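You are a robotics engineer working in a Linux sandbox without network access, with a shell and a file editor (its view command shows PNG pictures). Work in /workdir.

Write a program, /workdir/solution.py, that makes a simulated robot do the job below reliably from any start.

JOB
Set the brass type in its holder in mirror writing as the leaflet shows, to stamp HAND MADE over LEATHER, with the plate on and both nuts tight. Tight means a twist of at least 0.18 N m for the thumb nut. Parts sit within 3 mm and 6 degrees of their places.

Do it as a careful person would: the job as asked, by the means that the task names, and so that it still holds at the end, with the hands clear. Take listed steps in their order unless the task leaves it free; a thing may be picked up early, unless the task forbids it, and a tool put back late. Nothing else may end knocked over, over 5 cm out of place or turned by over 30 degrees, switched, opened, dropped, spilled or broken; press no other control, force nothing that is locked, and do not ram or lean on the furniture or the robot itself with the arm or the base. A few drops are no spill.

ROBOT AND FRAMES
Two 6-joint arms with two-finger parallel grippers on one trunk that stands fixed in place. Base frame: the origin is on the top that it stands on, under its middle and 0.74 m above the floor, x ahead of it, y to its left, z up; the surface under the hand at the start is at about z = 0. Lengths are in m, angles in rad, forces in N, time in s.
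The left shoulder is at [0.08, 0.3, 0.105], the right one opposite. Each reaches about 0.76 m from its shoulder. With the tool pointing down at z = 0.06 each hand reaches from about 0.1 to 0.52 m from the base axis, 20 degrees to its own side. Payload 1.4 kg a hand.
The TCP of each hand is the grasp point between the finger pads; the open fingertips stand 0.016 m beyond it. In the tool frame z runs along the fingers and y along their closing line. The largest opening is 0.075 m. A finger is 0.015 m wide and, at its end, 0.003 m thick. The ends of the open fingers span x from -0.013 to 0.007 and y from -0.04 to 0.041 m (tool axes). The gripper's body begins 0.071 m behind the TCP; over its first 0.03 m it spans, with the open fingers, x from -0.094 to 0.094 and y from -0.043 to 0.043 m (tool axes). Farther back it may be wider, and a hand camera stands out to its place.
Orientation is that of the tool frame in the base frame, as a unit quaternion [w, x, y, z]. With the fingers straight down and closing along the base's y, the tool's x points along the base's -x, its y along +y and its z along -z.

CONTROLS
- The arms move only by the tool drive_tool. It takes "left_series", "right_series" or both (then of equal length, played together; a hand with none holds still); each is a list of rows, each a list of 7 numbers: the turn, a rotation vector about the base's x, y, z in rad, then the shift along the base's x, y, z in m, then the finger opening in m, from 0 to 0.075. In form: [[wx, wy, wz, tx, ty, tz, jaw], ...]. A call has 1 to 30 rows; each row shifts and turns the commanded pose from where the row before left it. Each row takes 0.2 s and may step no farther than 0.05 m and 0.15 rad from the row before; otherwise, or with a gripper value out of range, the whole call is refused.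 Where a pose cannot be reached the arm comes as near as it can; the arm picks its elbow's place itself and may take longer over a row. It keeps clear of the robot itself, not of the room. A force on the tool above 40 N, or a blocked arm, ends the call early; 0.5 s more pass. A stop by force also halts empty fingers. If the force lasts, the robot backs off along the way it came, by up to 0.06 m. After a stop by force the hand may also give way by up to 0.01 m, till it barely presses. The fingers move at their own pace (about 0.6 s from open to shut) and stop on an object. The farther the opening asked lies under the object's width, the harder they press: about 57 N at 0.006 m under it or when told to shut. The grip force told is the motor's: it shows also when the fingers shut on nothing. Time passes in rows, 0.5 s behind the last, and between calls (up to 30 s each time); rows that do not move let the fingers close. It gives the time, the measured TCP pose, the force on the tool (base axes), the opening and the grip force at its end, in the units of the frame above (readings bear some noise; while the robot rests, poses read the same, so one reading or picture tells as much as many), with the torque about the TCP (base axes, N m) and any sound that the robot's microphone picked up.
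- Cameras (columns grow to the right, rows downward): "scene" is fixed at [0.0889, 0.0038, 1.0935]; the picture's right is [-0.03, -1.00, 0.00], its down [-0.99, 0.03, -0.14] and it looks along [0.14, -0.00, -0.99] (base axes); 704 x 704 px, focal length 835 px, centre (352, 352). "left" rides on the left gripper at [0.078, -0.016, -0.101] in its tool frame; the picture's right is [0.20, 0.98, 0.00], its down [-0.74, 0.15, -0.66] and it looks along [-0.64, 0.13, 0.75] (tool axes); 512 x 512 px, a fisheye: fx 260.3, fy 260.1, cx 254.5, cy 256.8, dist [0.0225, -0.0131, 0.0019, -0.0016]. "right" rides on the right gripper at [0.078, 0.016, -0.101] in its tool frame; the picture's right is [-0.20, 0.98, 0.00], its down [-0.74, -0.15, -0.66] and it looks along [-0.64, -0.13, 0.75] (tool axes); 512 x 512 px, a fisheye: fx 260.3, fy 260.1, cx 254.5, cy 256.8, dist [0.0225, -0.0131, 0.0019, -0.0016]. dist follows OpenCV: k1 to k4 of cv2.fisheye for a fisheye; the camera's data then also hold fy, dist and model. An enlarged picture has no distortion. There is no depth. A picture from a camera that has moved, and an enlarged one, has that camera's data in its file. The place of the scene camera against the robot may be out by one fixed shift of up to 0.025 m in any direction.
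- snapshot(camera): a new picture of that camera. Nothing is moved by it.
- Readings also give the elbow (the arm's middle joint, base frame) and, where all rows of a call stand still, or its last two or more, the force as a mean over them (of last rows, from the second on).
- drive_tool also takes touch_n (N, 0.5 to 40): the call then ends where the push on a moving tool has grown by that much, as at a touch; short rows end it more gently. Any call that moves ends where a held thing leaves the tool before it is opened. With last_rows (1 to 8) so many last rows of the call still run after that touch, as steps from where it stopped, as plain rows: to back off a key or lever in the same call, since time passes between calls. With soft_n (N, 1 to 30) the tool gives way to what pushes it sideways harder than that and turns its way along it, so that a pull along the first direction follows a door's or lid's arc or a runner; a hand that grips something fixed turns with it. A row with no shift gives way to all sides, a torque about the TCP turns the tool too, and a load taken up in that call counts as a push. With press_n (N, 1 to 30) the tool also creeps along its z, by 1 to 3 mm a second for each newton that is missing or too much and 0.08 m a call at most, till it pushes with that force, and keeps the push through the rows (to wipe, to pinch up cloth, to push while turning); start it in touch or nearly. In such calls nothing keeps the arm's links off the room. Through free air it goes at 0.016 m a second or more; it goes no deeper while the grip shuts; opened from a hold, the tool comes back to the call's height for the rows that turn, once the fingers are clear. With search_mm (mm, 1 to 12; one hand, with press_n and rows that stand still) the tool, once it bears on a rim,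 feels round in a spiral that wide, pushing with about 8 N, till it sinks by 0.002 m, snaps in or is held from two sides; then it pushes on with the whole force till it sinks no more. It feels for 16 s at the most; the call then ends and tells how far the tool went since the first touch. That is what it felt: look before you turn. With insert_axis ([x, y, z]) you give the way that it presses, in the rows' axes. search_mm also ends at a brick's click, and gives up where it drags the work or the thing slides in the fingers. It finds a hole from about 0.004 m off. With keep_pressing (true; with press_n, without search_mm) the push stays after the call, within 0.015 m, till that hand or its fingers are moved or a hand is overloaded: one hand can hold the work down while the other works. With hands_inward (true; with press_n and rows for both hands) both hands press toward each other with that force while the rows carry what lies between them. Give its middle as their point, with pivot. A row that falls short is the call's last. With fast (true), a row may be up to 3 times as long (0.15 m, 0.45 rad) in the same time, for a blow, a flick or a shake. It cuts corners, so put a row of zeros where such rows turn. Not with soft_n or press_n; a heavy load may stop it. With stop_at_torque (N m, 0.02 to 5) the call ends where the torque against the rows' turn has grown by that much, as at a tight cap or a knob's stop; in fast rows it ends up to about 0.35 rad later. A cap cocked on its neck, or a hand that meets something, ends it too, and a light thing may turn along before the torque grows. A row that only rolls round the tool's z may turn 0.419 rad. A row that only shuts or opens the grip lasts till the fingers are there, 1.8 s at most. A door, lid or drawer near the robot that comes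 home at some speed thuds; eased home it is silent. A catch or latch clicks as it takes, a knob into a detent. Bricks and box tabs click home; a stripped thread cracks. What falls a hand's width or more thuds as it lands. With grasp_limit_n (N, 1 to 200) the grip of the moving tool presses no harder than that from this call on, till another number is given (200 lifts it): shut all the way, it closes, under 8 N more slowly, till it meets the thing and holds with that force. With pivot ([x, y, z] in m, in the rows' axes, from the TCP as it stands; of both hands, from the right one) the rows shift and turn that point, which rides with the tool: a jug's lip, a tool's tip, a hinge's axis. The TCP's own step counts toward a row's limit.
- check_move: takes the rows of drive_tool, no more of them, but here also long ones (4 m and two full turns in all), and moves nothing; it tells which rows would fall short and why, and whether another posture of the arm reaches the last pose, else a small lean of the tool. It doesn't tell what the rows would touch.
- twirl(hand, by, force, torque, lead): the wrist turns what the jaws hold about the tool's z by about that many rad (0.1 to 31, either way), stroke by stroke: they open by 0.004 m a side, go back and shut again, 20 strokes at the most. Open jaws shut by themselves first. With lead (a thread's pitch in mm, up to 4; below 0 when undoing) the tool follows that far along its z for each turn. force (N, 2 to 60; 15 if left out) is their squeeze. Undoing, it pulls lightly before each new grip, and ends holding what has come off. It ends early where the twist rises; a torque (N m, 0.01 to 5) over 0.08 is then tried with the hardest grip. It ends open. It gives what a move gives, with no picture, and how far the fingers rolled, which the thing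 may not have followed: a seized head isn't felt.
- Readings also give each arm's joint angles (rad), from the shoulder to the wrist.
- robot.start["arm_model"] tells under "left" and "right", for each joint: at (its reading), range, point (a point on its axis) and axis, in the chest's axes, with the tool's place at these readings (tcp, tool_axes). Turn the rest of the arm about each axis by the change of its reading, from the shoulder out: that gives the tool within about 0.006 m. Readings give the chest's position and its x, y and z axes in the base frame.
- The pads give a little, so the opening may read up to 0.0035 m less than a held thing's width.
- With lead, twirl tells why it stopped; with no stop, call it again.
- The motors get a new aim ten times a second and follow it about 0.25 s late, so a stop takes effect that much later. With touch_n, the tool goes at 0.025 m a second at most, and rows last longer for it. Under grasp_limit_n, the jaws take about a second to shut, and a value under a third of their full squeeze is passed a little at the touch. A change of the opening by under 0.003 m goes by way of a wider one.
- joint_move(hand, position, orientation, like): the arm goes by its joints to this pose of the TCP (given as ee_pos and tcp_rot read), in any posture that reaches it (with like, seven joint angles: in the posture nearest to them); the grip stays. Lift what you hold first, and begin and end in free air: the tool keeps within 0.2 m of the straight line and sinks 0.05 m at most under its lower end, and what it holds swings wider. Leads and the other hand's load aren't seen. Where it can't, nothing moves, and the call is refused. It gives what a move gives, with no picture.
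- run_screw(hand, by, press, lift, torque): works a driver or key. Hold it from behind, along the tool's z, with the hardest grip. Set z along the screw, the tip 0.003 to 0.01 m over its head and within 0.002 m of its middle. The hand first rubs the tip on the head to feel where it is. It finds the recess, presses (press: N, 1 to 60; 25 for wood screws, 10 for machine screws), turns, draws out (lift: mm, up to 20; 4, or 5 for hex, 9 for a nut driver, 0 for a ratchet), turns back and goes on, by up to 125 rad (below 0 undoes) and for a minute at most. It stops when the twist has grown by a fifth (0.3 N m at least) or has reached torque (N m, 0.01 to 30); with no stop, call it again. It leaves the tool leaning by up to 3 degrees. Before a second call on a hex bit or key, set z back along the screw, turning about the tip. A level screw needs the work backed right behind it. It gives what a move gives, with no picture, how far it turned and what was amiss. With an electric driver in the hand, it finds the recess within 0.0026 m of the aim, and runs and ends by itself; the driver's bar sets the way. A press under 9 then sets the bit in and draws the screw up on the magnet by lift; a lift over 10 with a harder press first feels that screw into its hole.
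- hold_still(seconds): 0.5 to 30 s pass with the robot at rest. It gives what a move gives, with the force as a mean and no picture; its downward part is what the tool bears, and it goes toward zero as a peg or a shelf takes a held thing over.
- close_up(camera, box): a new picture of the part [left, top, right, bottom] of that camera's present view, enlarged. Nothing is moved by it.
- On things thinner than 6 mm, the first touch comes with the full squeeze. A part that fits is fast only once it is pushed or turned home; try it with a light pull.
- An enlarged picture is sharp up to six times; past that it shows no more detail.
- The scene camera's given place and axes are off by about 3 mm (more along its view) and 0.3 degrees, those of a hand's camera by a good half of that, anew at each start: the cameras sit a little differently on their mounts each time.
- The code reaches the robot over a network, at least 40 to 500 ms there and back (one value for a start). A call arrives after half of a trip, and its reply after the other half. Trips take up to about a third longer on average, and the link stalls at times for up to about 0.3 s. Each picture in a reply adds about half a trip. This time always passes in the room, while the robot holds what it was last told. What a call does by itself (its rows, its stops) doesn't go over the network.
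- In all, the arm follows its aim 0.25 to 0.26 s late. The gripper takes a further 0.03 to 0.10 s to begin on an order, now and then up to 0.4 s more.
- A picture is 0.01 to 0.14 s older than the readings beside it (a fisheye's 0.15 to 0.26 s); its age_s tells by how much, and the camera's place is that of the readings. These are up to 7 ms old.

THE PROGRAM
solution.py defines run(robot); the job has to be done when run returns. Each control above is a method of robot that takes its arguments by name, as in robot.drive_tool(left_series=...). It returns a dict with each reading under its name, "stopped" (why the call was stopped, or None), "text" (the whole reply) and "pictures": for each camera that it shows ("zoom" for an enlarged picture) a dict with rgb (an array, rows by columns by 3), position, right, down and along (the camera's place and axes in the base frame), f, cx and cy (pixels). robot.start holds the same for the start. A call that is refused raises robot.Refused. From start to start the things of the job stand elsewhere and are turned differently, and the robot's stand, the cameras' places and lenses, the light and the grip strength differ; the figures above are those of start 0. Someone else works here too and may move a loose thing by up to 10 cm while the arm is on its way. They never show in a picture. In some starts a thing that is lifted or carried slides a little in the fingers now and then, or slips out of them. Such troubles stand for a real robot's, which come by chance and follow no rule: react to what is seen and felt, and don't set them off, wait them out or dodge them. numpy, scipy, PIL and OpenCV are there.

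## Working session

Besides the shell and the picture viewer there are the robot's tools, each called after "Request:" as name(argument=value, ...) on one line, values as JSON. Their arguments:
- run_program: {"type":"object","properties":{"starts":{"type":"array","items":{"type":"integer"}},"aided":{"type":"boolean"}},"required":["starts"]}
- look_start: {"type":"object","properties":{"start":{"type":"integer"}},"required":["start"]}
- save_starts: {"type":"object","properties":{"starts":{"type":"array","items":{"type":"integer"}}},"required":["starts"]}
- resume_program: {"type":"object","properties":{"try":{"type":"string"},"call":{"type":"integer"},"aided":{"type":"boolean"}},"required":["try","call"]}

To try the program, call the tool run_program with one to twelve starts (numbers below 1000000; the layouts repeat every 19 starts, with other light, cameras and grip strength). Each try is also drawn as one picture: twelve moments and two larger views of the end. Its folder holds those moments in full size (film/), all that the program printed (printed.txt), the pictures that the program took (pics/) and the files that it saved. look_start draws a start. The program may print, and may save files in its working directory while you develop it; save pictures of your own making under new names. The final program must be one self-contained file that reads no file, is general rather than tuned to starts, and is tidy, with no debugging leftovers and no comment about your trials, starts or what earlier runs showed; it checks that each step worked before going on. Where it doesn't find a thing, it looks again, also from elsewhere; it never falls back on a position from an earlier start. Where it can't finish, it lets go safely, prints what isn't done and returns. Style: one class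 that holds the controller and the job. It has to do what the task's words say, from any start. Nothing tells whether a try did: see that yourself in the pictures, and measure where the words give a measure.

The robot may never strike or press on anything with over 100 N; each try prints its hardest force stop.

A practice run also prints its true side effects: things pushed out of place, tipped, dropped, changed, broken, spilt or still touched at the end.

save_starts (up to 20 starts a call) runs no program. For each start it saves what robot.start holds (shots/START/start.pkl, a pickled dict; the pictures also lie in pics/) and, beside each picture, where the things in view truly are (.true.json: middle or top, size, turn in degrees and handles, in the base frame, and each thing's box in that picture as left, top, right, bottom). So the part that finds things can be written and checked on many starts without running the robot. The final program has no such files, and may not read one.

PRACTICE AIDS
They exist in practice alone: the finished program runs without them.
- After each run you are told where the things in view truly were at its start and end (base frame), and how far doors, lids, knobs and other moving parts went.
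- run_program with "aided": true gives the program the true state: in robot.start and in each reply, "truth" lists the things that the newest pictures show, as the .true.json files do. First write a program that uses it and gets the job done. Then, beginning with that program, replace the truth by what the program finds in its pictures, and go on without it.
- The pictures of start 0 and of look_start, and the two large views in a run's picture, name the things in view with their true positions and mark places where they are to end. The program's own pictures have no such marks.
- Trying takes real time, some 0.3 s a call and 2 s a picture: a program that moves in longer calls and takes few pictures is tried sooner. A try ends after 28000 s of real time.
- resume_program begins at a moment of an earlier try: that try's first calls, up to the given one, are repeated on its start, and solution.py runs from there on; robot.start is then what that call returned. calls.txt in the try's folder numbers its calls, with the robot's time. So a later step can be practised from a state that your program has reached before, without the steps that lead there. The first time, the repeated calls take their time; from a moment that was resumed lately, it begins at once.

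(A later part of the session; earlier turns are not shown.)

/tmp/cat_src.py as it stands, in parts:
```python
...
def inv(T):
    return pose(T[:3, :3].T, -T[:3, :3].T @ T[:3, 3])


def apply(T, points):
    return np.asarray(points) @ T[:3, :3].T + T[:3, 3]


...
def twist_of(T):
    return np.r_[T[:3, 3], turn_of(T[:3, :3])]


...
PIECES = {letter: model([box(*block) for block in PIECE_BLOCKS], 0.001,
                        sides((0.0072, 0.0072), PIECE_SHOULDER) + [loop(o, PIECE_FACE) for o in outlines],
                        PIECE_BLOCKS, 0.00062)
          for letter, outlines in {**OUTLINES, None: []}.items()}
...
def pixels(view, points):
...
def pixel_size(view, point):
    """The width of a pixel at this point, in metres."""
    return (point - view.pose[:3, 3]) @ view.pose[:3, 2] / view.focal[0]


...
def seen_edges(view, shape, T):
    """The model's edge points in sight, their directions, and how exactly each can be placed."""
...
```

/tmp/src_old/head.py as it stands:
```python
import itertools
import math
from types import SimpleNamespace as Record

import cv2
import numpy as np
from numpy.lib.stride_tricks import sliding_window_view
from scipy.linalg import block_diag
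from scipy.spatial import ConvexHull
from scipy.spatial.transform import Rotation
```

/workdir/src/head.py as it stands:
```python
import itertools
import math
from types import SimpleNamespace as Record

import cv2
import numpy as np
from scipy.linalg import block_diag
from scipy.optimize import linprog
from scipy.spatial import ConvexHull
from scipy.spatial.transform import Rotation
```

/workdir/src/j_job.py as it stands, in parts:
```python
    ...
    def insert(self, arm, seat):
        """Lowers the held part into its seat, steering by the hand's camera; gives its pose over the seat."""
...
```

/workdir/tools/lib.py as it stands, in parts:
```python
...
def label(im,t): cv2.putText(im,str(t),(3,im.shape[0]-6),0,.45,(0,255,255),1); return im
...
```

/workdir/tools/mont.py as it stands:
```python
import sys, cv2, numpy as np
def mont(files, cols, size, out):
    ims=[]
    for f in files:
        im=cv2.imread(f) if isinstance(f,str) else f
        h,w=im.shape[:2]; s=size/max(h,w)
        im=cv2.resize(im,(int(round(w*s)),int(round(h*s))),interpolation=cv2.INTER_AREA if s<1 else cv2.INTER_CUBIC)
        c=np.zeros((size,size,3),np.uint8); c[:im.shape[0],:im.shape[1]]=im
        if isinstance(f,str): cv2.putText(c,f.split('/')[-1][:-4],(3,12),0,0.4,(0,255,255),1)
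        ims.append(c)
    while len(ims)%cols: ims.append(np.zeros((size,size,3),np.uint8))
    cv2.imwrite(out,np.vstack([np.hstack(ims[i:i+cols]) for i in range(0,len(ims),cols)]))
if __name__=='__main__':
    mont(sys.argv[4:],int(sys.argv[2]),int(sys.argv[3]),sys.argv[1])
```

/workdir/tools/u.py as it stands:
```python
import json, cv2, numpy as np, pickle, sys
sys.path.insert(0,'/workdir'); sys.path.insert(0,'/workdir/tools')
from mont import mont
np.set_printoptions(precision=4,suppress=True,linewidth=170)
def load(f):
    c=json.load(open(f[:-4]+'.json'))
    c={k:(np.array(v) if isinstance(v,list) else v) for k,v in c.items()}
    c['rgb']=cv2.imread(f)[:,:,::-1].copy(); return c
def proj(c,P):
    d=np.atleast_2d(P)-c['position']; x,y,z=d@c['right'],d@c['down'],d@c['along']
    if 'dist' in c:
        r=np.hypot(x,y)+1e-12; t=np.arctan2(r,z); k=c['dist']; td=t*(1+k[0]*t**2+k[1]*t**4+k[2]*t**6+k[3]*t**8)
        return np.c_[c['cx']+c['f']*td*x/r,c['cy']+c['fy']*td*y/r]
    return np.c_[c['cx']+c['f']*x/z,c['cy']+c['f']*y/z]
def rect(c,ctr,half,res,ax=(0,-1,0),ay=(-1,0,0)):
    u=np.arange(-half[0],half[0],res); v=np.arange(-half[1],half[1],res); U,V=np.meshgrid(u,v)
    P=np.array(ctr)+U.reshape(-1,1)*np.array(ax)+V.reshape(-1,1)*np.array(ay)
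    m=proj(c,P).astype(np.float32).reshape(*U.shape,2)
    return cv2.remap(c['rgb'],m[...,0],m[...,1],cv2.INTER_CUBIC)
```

```bash
cd /workdir && cut -c1-220 runs/010_start4/log.txt | head -70; ls runs/010_start4 runs/010_start0 | tr '\n' ' ' | cut -c1-3000
```

```text
12 5/29 holder [0.97, 0.97, 0.97, 0.34, 0.32, 0.3, 0.29, 0.32]
12 5/29 holder votes -4.84 of 7
12 5/33 plate 0.97
12 5/51 survey 0 [('E', [0.172, -0.309, 0.013]), ('N', [0.216, -0.122, 0.012]), ('E', [0.238, -0.084, 0.024]), ('M', [0.296, 0.184, 0.024]), ('D', [0.238, 0.189, 0.024]), ('piece', [0.24, 0.281, 0.008]), ('B', [0.329, -0
12 5/51 travel left 34 least 0.077 [np.float64(0.0), np.float64(0.007), np.float64(0.014), np.float64(0.024)]
15 45/80 cal left 0 share 0.92 832 [-4.1  4.7  5.4 -2.5 -1.1  5.5]
15 45/81 cal left 1 share 0.74 607 [-0.6 -0.7 -1.3 -0.7  0.3 -0.1]
15 45/82 travel left 28 least 0.059 [np.float64(0.0), np.float64(0.007), np.float64(0.014), np.float64(0.024)]
17 54/94 cal left 0 share 0.88 851 [ 1.6  2.8  8.2  0.3 -2.8 -0.2]
17 54/95 cal left 1 share 0.79 725 [-10.9 -21.5 -23.2  -3.9  -4.6   3.5]
17 54/95 travel left 8 least 0.061 [np.float64(0.0), np.float64(0.007), np.float64(0.014), np.float64(0.024)]
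19 59/102 cal left 0 share 0.86 647 [ 2.5 -1.5 -0.1  0.4 -0.9 -0.4]
19 59/103 cal left 1 share 0.97 729 [-2.2  2.9 -1.4  0.9  0.9 -0.4]
19 59/103 travel left 9 least 0.046 [np.float64(0.0), np.float64(0.007), np.float64(0.014), np.float64(0.024)]
21 64/110 cal left 0 share 0.87 792 [-3.9 -1.8 -0.9 -0.  -0.7  0.2]
21 64/111 cal left 1 share 0.82 721 [ 0.4  1.3 -0.1 -0.2  0.6  0.1]
21 64/111 travel left 33 least 0.044 [np.float64(0.0), np.float64(0.079), np.float64(0.014), np.float64(0.024)]
24 73/122 cal left 0 share 0.92 788 [ 2.7 -1.6 -1.1  0.5  0.1  0.2]
24 73/123 cal left 1 share 0.76 515 [ 0.2  1.5  1.5  0.2 -0.2  0.2]
24 73/123 travel left 9 least 0.056 [np.float64(0.0), np.float64(0.026), np.float64(0.014), np.float64(0.024)]
26 78/130 cal left 0 share 0.90 856 [ 0.2  3.6 -2.7  1.7 -0.  -0.3]
26 78/131 cal left 1 share 0.87 569 [-4.  -7.2 -2.3  1.9  0.7 -1.5]
26 78/131 misfits [ 0.52  0.89  0.99 11.27  0.37  1.29  0.67  0.78  0.45  0.81  1.53  3.  ] [   1.   -8.   21.    8.   -5. -104.   42.  -11.    5.    2.  -10.   -5.   11.  -11.   -1.   -1.    2.   -3.    1.   -1.    2.]
26 78/131 misfits [0.57 0.7  0.57 0.25 1.01 0.62 0.34 0.29 0.83 1.25 3.19] [   4.   13.    5.   13.   -3. -108.    5.    6.   11.   -1.  -10.   -1.    5.  -15.    1.    0.    1.   -2.    3.   -3.   -1.]
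26 78/132 misfits [0.63 0.4  0.49 0.25 1.19 0.57 0.32 0.19 0.86 1.12] [   2.   20.   -3.   16.   -4. -105.   -2.    9.   14.   -0.   -9.   -0.    4.  -15.    0.   -0.    1.   -1.    3.   -2.    0.]
26 78/132 misfits [0.58 0.46 0.47 0.31 0.59 0.29 0.21 0.74 1.15] [   1.   20.   -1.   15.   -3. -105.    0.    9.   15.    0.   -9.    0.    3.  -15.   -0.    0.    1.   -1.    2.   -3.   -1.]
26 78/132 misfits [0.42 0.49 0.5  0.2  0.44 0.22 0.25 0.81] [  -2.   14.  -11.   22.   -3. -100.   -9.   12.   15.    1.   -6.   -4.   10.  -12.   -1.    0.    1.   -1.    2.   -3.   -1.]
26 78/132 holder votes 2.93 of 6
26 78/133 travel left 29 least 0.052 [np.float64(0.0), np.float64(0.007), np.float64(0.014), np.float64(0.024)]
27 88/141 travel right 28 least 0.077 [np.float64(0.0), np.float64(0.007), np.float64(0.014), np.float64(0.024)]
29 94/151 cal right 0 share 0.85 807 [-14.2   5.    9.4  -1.4   2.6  -1.6]
29 94/152 cal right 1 share 0.93 610 [  3.9  -5.  -14.6  -3.1  -0.8   0.2]
29 94/152 travel right 38 least 0.024 [np.float64(0.429), np.float64(0.007), np.float64(0.014), np.float64(0.024)]
32 106/167 cal right 0 share 0.89 868 [  7.1  -1.2 -10.2   3.5   0.    0.1]
32 106/169 cal right 1 share 0.76 724 [ 24.6 -12.2 -12.1   0.4   0.4  -0.5]
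32 106/169 travel right 9 least 0.062 [np.float64(0.0), np.float64(0.007), np.float64(0.014), np.float64(0.024)]
34 112/178 cal right 0 share 0.75 650 [ 2.  -3.4 -2.3 -2.1  0.5 -0. ]
34 112/179 cal right 1 share 0.96 488 [-1.7 -0.7  0.1 -2.8 -0.4  0.1]
34 112/179 travel right 22 least 0.059 [np.float64(0.0), np.float64(0.007), np.float64(0.014), np.float64(0.024)]
36 119/189 cal right 0 share 0.87 786 [ 4.2 -1.  -3.3  0.6  0.6 -0.1]
36 119/190 cal right 1 share 0.91 685 [-2.1  1.3 -0.5  0.  -0.2 -0.1]
36 119/190 travel right 8 least 0.054 [np.float64(0.0), np.float64(0.007), np.float64(0.014), np.float64(0.024)]
38 123/197 cal right 0 share 0.90 834 [ 1.1 -1.   0.4  1.   0.1 -0.3]
38 123/197 cal right 1 share 0.85 707 [-1.3 -0.7 -0.8  3.7 -0.1 -0.3]
38 123/198 travel right 20 least 0.018 [np.float64(0.004), np.float64(0.007), np.float64(0.014), np.float64(0.024)]
40 130/207 cal right 0 share 0.97 422 [ 3.4  2.1  0.4 -0.   0.2 -0.2]
40 130/208 cal right 1 share 0.84 727 [-2.1 -1.6 -0.8 -0.1  0.4 -0.1]
40 130/209 misfits [1.02 5.3  2.58 9.35 1.13 2.47 0.27 0.78 1.06 1.71 0.6  0.94] [ 17. -11. -22.   9. -56.  22.  42. -31.  -1. -11.  -4.  -8.  -4.   5.   1.  -0.   3.   3.   2.   1.   1.]
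40 130/209 misfits [0.98 5.2  2.35 1.33 2.06 0.2  0.43 1.05 1.79 0.82 0.5 ] [ 14.  -6. -12.  -5. -55.  25.  31. -20.  -2. -12.  -3.  -2.  -4.   6.   0.  -1.   1.   4.  -1.   1.   3.]
40 130/209 misfits [0.94 2.37 1.39 2.05 0.21 0.45 1.06 1.76 0.79 0.48] [ 13.  -5. -15.  -1. -55.  27.  28. -25.  -4. -12.  -2.  -3.  -2.   5.  -0.  -1.   1.   4.  -1.   1.   2.]
40 130/210 misfits [1.09 1.16 2.23 0.34 0.47 1.32 1.66 0.5  0.54] [ 12.  -3. -24.   9. -55.  27.  29. -20.  -9. -11.  -2.  -8.  -2.  -4.  -0.  -1.   2.   4.  -0.   1.   2.]
40 130/210 misfits [1.06 0.9  0.34 0.53 1.32 1.63 0.52 0.58] [ 14.   7. -19.   3. -58.  26.  28. -19.  -9. -10.  -1.  -6.   3. -12.   1.  -1.   2.   4.   0.   1.   1.]
40 130/210 misfits [0.71 1.06 0.22 0.26 0.96 0.63 0.39] [ 14.  12. -25.   6. -60.  25.  19. -20.  -8. -11.  -1.  -3.   5.  -6.   0.  -0.   2.   4.  -0.  -0.  -0.]
40 130/210 misfits [0.57 0.27 0.27 0.76 0.55 0.25] [ 14.   2. -12.  -8. -52.  24.  15. -27. -17. -12.  -3.  -2.  -3.   5.  -0.   0.   2.   4.  -1.  -1.  -1.]
40 130/211 holder votes 4.58 of 6
40 130/211 take E right moves 1 cost 0.46 [ 0.238 -0.084  0.024] tool pitch 7 side -0 head -25
40 130/211 travel right 10 least 0.035 [np.float64(0.0), np.float64(0.007), np.float64(0.014), np.float64(0.024)]
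42 138/220 relocate E E score 1.02 [-2.7 -0.6  0.6 -0.9  0.1  0.9]
45 143/225 down off [-1.5 -0.7 -0.5  0.1  0.  -0.2]
47 145/228 width 15.1 of 15.9
48 147/231 Traceback (most recent call last):
  File "solution.py", line 1753, in run
    try: main(job)
         ~~~~^^^^^
  File "solution.py", line 1759, in main
    for _ in range(4): job.step()
                       ~~~~~~~~^^
  File "solution.py", line 1680, in step
    if (arm := self.take(plan)) is None:
               ~~~~~~~~~^^^^^^
runs/010_start0: calls.txt film film.png log.txt pics printed.txt s0015_cal.jpg s0017_cal.jpg s0019_cal.jpg s0021_cal.jpg s0023_cal.jpg s0025_cal.jpg s0028_cal.jpg s0031_cal.jpg s0033_cal.jpg s0036_cal.jpg s0038_cal.jpg s0040_cal.jpg s0042_rel.jpg s0047_held.jpg s0049_sight.jpg s0051_sight.jpg s0053_sight.jpg s0055_sight.jpg s0057_sight.jpg s0059_sight.jpg s0061_sight.jpg s0063_sight.jpg s0065_sight.jpg s0067_sight.jpg s0069_sight.jpg s0071_sight.jpg s0073_sight.jpg s0075_sight.jpg s0077_sight.jpg s0079_sight.jpg s0081_sight.jpg s0083_sight.jpg s0085_sight.jpg s0087_sight.jpg s0089_sight.jpg s0091_sight.jpg s0093_sight.jpg s0095_sight.jpg s0097_sight.jpg s0099_sight.jpg s0101_sight.jpg s0103_sight.jpg s0105_sight.jpg s0107_sight.jpg s0109_sight.jpg s0111_sight.jpg s0113_sight.jpg s0115_sight.jpg s0117_sight.jpg s0119_sight.jpg s0122_seated.jpg s0124_rel.jpg s0134_held.jpg s0136_sight.jpg s0138_sight.jpg s0140_sight.jpg s0142_sight.jpg s0144_sight.jpg s0146_sight.jpg s0148_sight.jpg s0150_sight.jpg s0152_sight.jpg s0154_sight.jpg s0156_sight.jpg s0158_sight.jpg s0160_sight.jpg s0162_sight.jpg s0164_sight.jpg s0166_sight.jpg s0168_sight.jpg s0170_sight.jpg s0172_sight.jpg s0174_sight.jpg s0176_sight.jpg s0178_sight.jpg s0180_sight.jpg s0182_sight.jpg s0184_sight.jpg s0186_sight.jpg s0188_sight.jpg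 s0190_sight.jpg s0192_sight.jpg s0194_sight.jpg s0196_sight.jpg s0198_sight.jpg s0200_sight.jpg s0202_sight.jpg s0204_sight.jpg s0206_sight.jpg s0208_sight.jpg s0210_sight.jpg s0212_sight.jpg s0214_sight.jpg s0216_sight.jpg s0218_sight.jpg s0220_sight.jpg s0222_sight.jpg s0224_sight.jpg s0226_sight.jpg s0228_sight.jpg s0230_sight.jpg solution.py v0015_cal.pkl v0017_cal.pkl v0019_cal.pkl v0021_cal.pkl v0023_cal.pkl v0025_cal.pkl v0028_cal.pkl v0031_cal.pkl v0033_cal.pkl v0036_cal.pkl v0038_cal.pkl v0040_cal.pkl v0042_rel.pkl v0047_held.pkl v0049_sight.pkl v0051_sight.pkl v0053_sight.pkl v0055_sight.pkl v0057_sight.pkl v0059_sight.pkl v0061_sight.pkl v0063_sight.pkl v0065_sight.pkl v0067_sight.pkl v0069_sight.pkl v0071_sight.pkl v0073_sight.pkl v0075_sight.pkl v0077_sight.pkl v0079_sight.pkl v0081_sight.pkl v0083_sight.pkl v0085_sight.pkl v0087_sight.pkl v0089_sight.pkl v0091_sight.pkl v0093_sight.pkl v0095_sight.pkl v0097_sight.pkl v0099_sight.pkl v0101_sight.pkl v0103_sight.pkl v0105_sight.pkl v0107_sight.pkl v0109_sight.pkl v0111_sight.pkl v0113_sight.pkl v0115_sight.pkl v0117_sight.pkl v0119_sight.pkl v0122_seated.pkl v0124_rel.pkl v0134_held.pkl v0136_sight.pkl v0138_sight.pkl v0140_sight.pkl v0142_sight.pkl v0144_sight.pkl v0146_sight.pkl v0148_sight.pkl v0150_sight.pkl v0152_sight.pkl v0154_sight.pkl v0156_sight.pkl v0158_sight.pkl v0160_sight.pkl v0162_sight.pkl v0164_sight.pkl v0166_sight.pkl v0168_sight.pkl v0170_sight.pkl v0172_sight.pkl v0174_sight.pkl v0176_sight.pkl v0178_sight.pkl v0180_sight.pkl v0182_sight.pkl v0184_sight.pkl v0186_sight.pkl v0188_sight.pkl v0190_sight.pkl v0192_sight.pkl v0194_sight.pkl v0196_sight.pkl v0198_sight.pkl v020
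```

```bash
cd /workdir/runs/010_start0 && python3 ../../tools/mont.py /tmp/a.png 3 560 s0042_rel.jpg s0047_held.jpg s0055_sight.jpg s0057_sight.jpg s0065_sight.jpg s0122_seated.jpg; sed -n 40,60p calls.txt | cut -c1-200; grep -n "^12[0-9] \|^13[0-6] " log.txt | cut -c1-170
```

```text
40 129.8 s snapshot
41 137.1 s drive_tool
42 137.3 s close_up
43 139.3 s drive_tool
44 141.6 s drive_tool
45 143.0 s drive_tool
46 144.8 s drive_tool
47 145.0 s close_up
48 149.1 s drive_tool
49 149.4 s close_up
50 151.3 s drive_tool
51 151.6 s close_up
52 153.4 s drive_tool
53 153.7 s close_up
54 155.4 s drive_tool
55 155.8 s close_up
56 157.9 s drive_tool
57 158.2 s close_up
58 159.6 s drive_tool
59 160.0 s close_up
60 161.8 s drive_tool
168:122 224/402 holder share 0.87 454 [-0.92 -0.03 -0.66  0.67  0.21  0.05]
169:122 224/402 seated T share 0.97 [ 0.34 -0.53  0.1  -1.36 -0.66  0.14] T 0.97
170:122 224/403 take E right moves 1 cost 0.35 [ 0.365 -0.079  0.024] tool pitch 21 side 0 head -123
171:122 224/403 travel right 5 least 0.032 [np.float64(0.0), np.float64(0.007), np.float64(0.014), np.float64(0.024)]
172:124 226/407 relocate E E score 1.01 [ 0.6 -1.2  1.8 -0.4 -1.9 -1.8]
173:129 235/414 down off [-2.7 -0.3 -1.3  0.3 -0.3 -0. ]
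174:132 238/418 width 15.1 of 15.9
175:134 240/423 held share 0.76 n 248 [-3.88 -0.32 -1.7   0.56 -0.02 -0.72] y 0.32
176:134 240/423 held letter E E 0.75
177:134 240/423 seat (-0.038, -0.017) pitch 21 side 0 head -89
178:134 240/423 travel right 5 least 0.019 [np.float64(0.002), np.float64(0.007), np.float64(0.014), np.float64(0.024)]
179:136 243/428 held share 0.83 n 250 [ 0.47 -0.01  0.26  0.09  0.45  0.04] y 0.34
180:136 243/428 holder share 0.86 351 [ 0.2  -0.69  0.74 -0.89 -0.27  0.1 ]
181:136 243/428 over [-1.32  1.85 31.9   0.71  0.78 -0.14] miss 2.02
```

View /tmp/a.png

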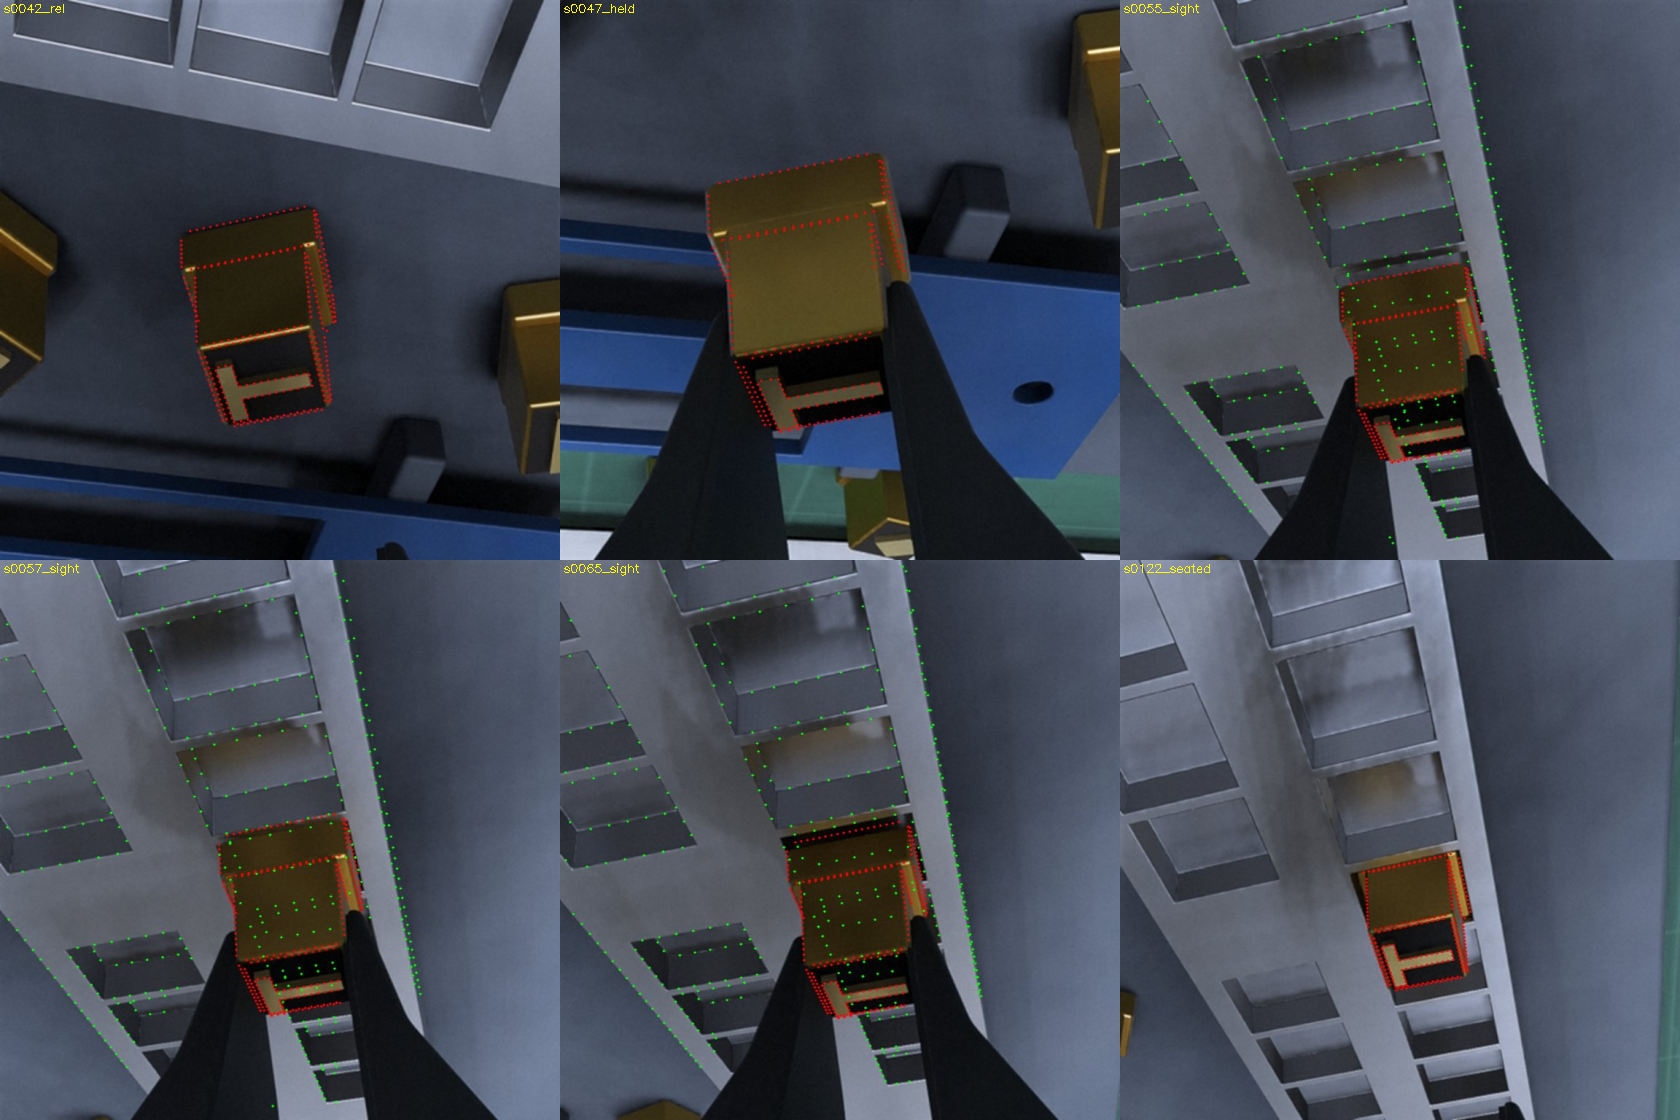

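```bash
cd /workdir && cat >> tools/lib.py <<'E'
def loadv(f):
    d,Ts=pickle.load(open(f,'rb')); v=Record(**d); v.smooth=cv2.GaussianBlur(v.rgb.astype(np.float32),(0,0),0.7); return v,Ts
def crop(v,p,half,size,items=(),gamma=.55):
    """camera-fixed crop round world point p; half in m"""
    c=pixels(v,np.array([p]))[0]; s=size/(2*half/pixel_size(v,p)); M=np.array([[s,0,size/2-s*c[0]],[0,s,size/2-s*c[1]]])
    im=cv2.warpAffine(np.ascontiguousarray(v.rgb[:,:,::-1]),M,(size,size),flags=cv2.INTER_CUBIC); im=(255*(im/255.)**gamma).astype(np.uint8)
    for (shape,T),col in zip(items,[(0,0,255),(0,255,0)]*9):
        P,_,ex=seen_edges(v,shape,T)
        for q,e in zip(pixels(v,apply(T,P))@M[:,:2].T+M[:,2],ex): cv2.circle(im,tuple(np.round(q*8).astype(int)),8,col if e==1 else (255,255,0),-1,cv2.LINE_AA,3)
    return im
E
cat > /tmp/q4.py <<'E'
import sys; sys.path.insert(0,'/workdir/tools')
from lib import *
ims=[]
for n in ('0047_held','0051_sight','0055_sight','0057_sight','0065_sight','0075_sight'):
    v,Ts=loadv(f'/workdir/runs/010_start0/v{n}.pkl'); ims.append(label(crop(v,apply(v.tool,(0,0,.017)),.021,600,[(PIECES['T'],Ts[0])]),n))
    print(n,v.size,pixel_size(v,Ts[0][:3,3]),(twist_of(inv(v.tool)@Ts[0])[:3]*1e3).round(2))
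mont(ims,3,600,'/tmp/a.png')
E
python3 /tmp/q4.py
```

```text
0047_held [512 512] 0.00012180983815244122 [ 1.13  0.18 21.03]
0051_sight [512 512] 0.00016446667183835903 [ 1.83  0.32 19.91]
0055_sight [512 512] 0.0001690701350180354 [ 2.3   0.87 18.99]
0057_sight [512 512] 0.00016812875597240875 [ 4.23  1.11 16.91]
0065_sight [512 512] 0.0001728321632597888 [ 4.17  1.08 17.09]
0075_sight [512 512] 0.00016708647357244582 [ 6.71  1.56 13.72]
```

View /tmp/a.png

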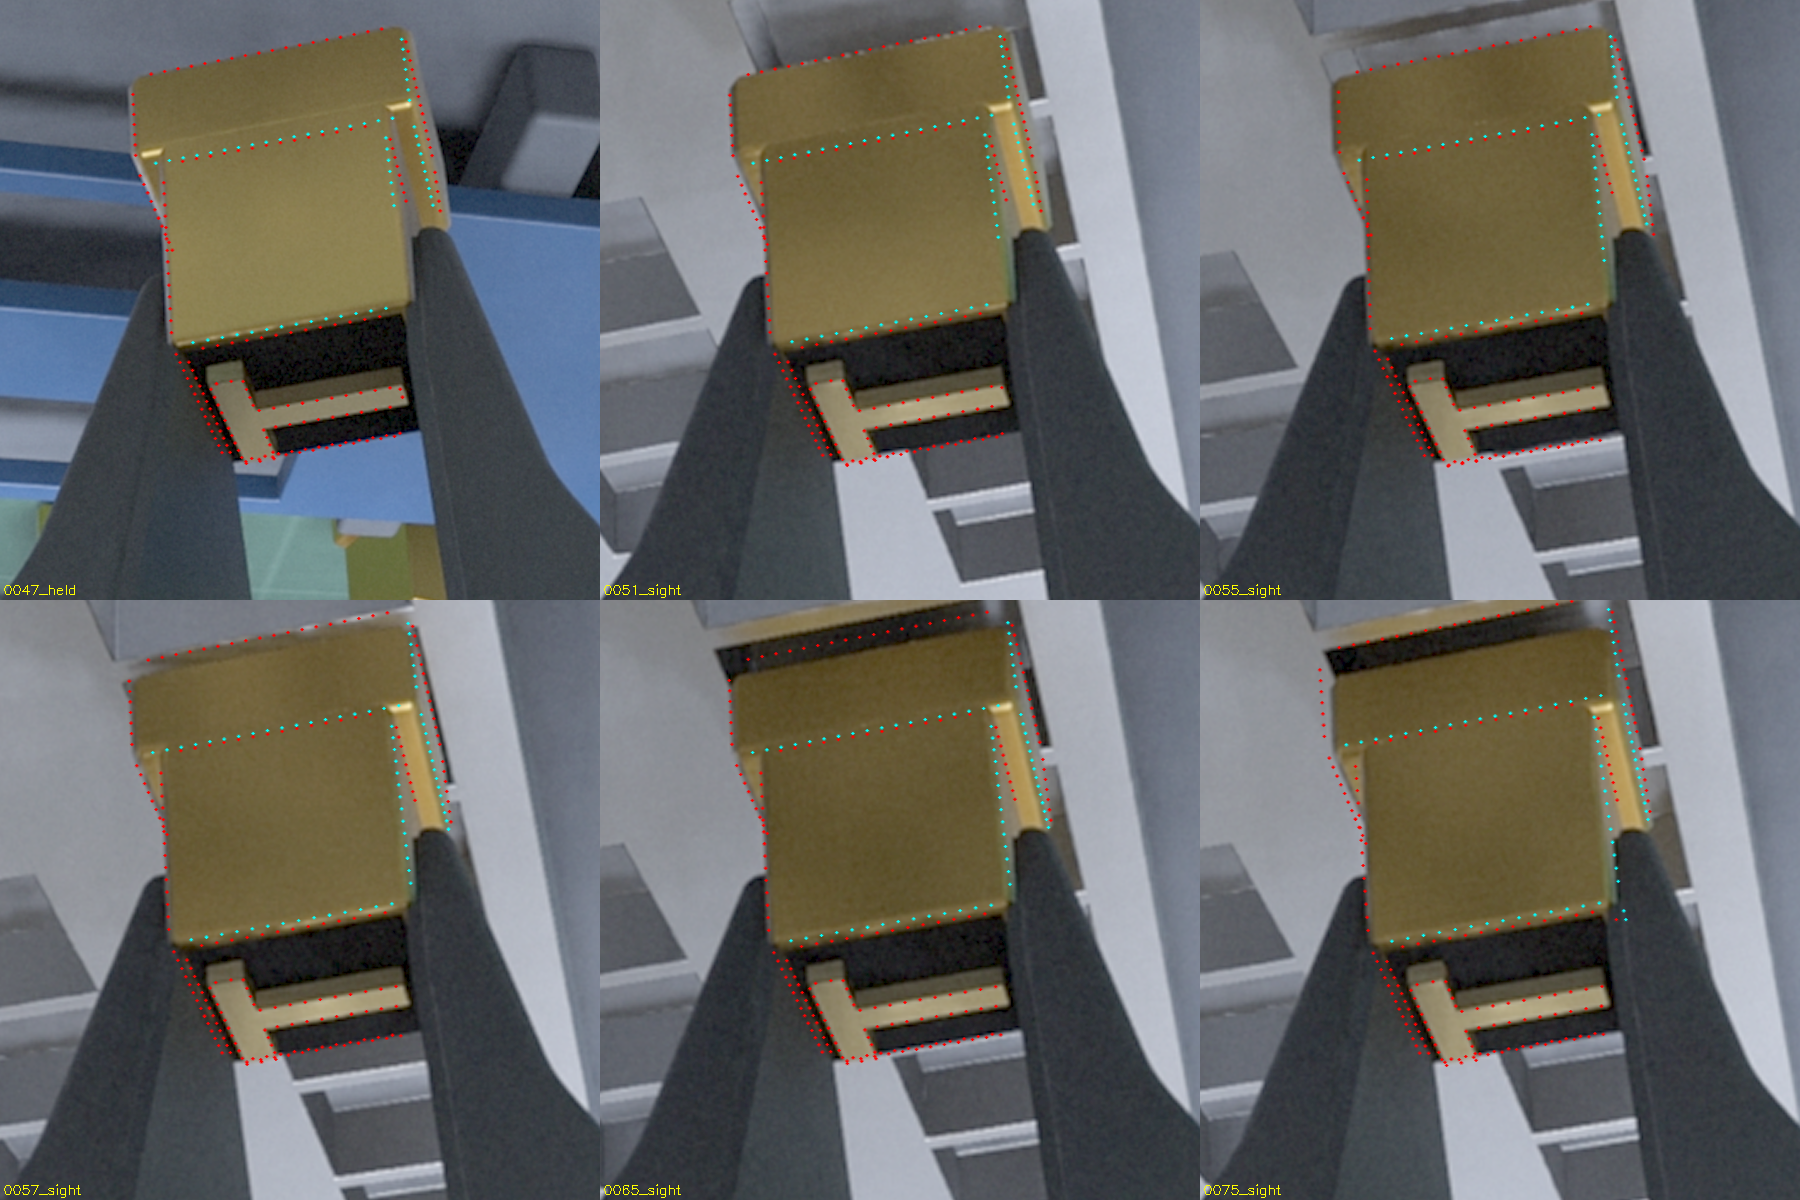

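```bash
cd /workdir && cat > /tmp/q4.py <<'E'
import sys; sys.path.insert(0,'/workdir/tools')
from lib import *
ims=[]
for n in ('0047_held','0124_rel'):
    v,Ts=loadv(f'/workdir/runs/010_start0/v{n}.pkl'); ims.append(label(crop(v,Ts[0][:3,3],.018,850),n))
mont(ims,2,850,'/tmp/a.png')
E
python3 /tmp/q4.py
```

```text
(no output)
```

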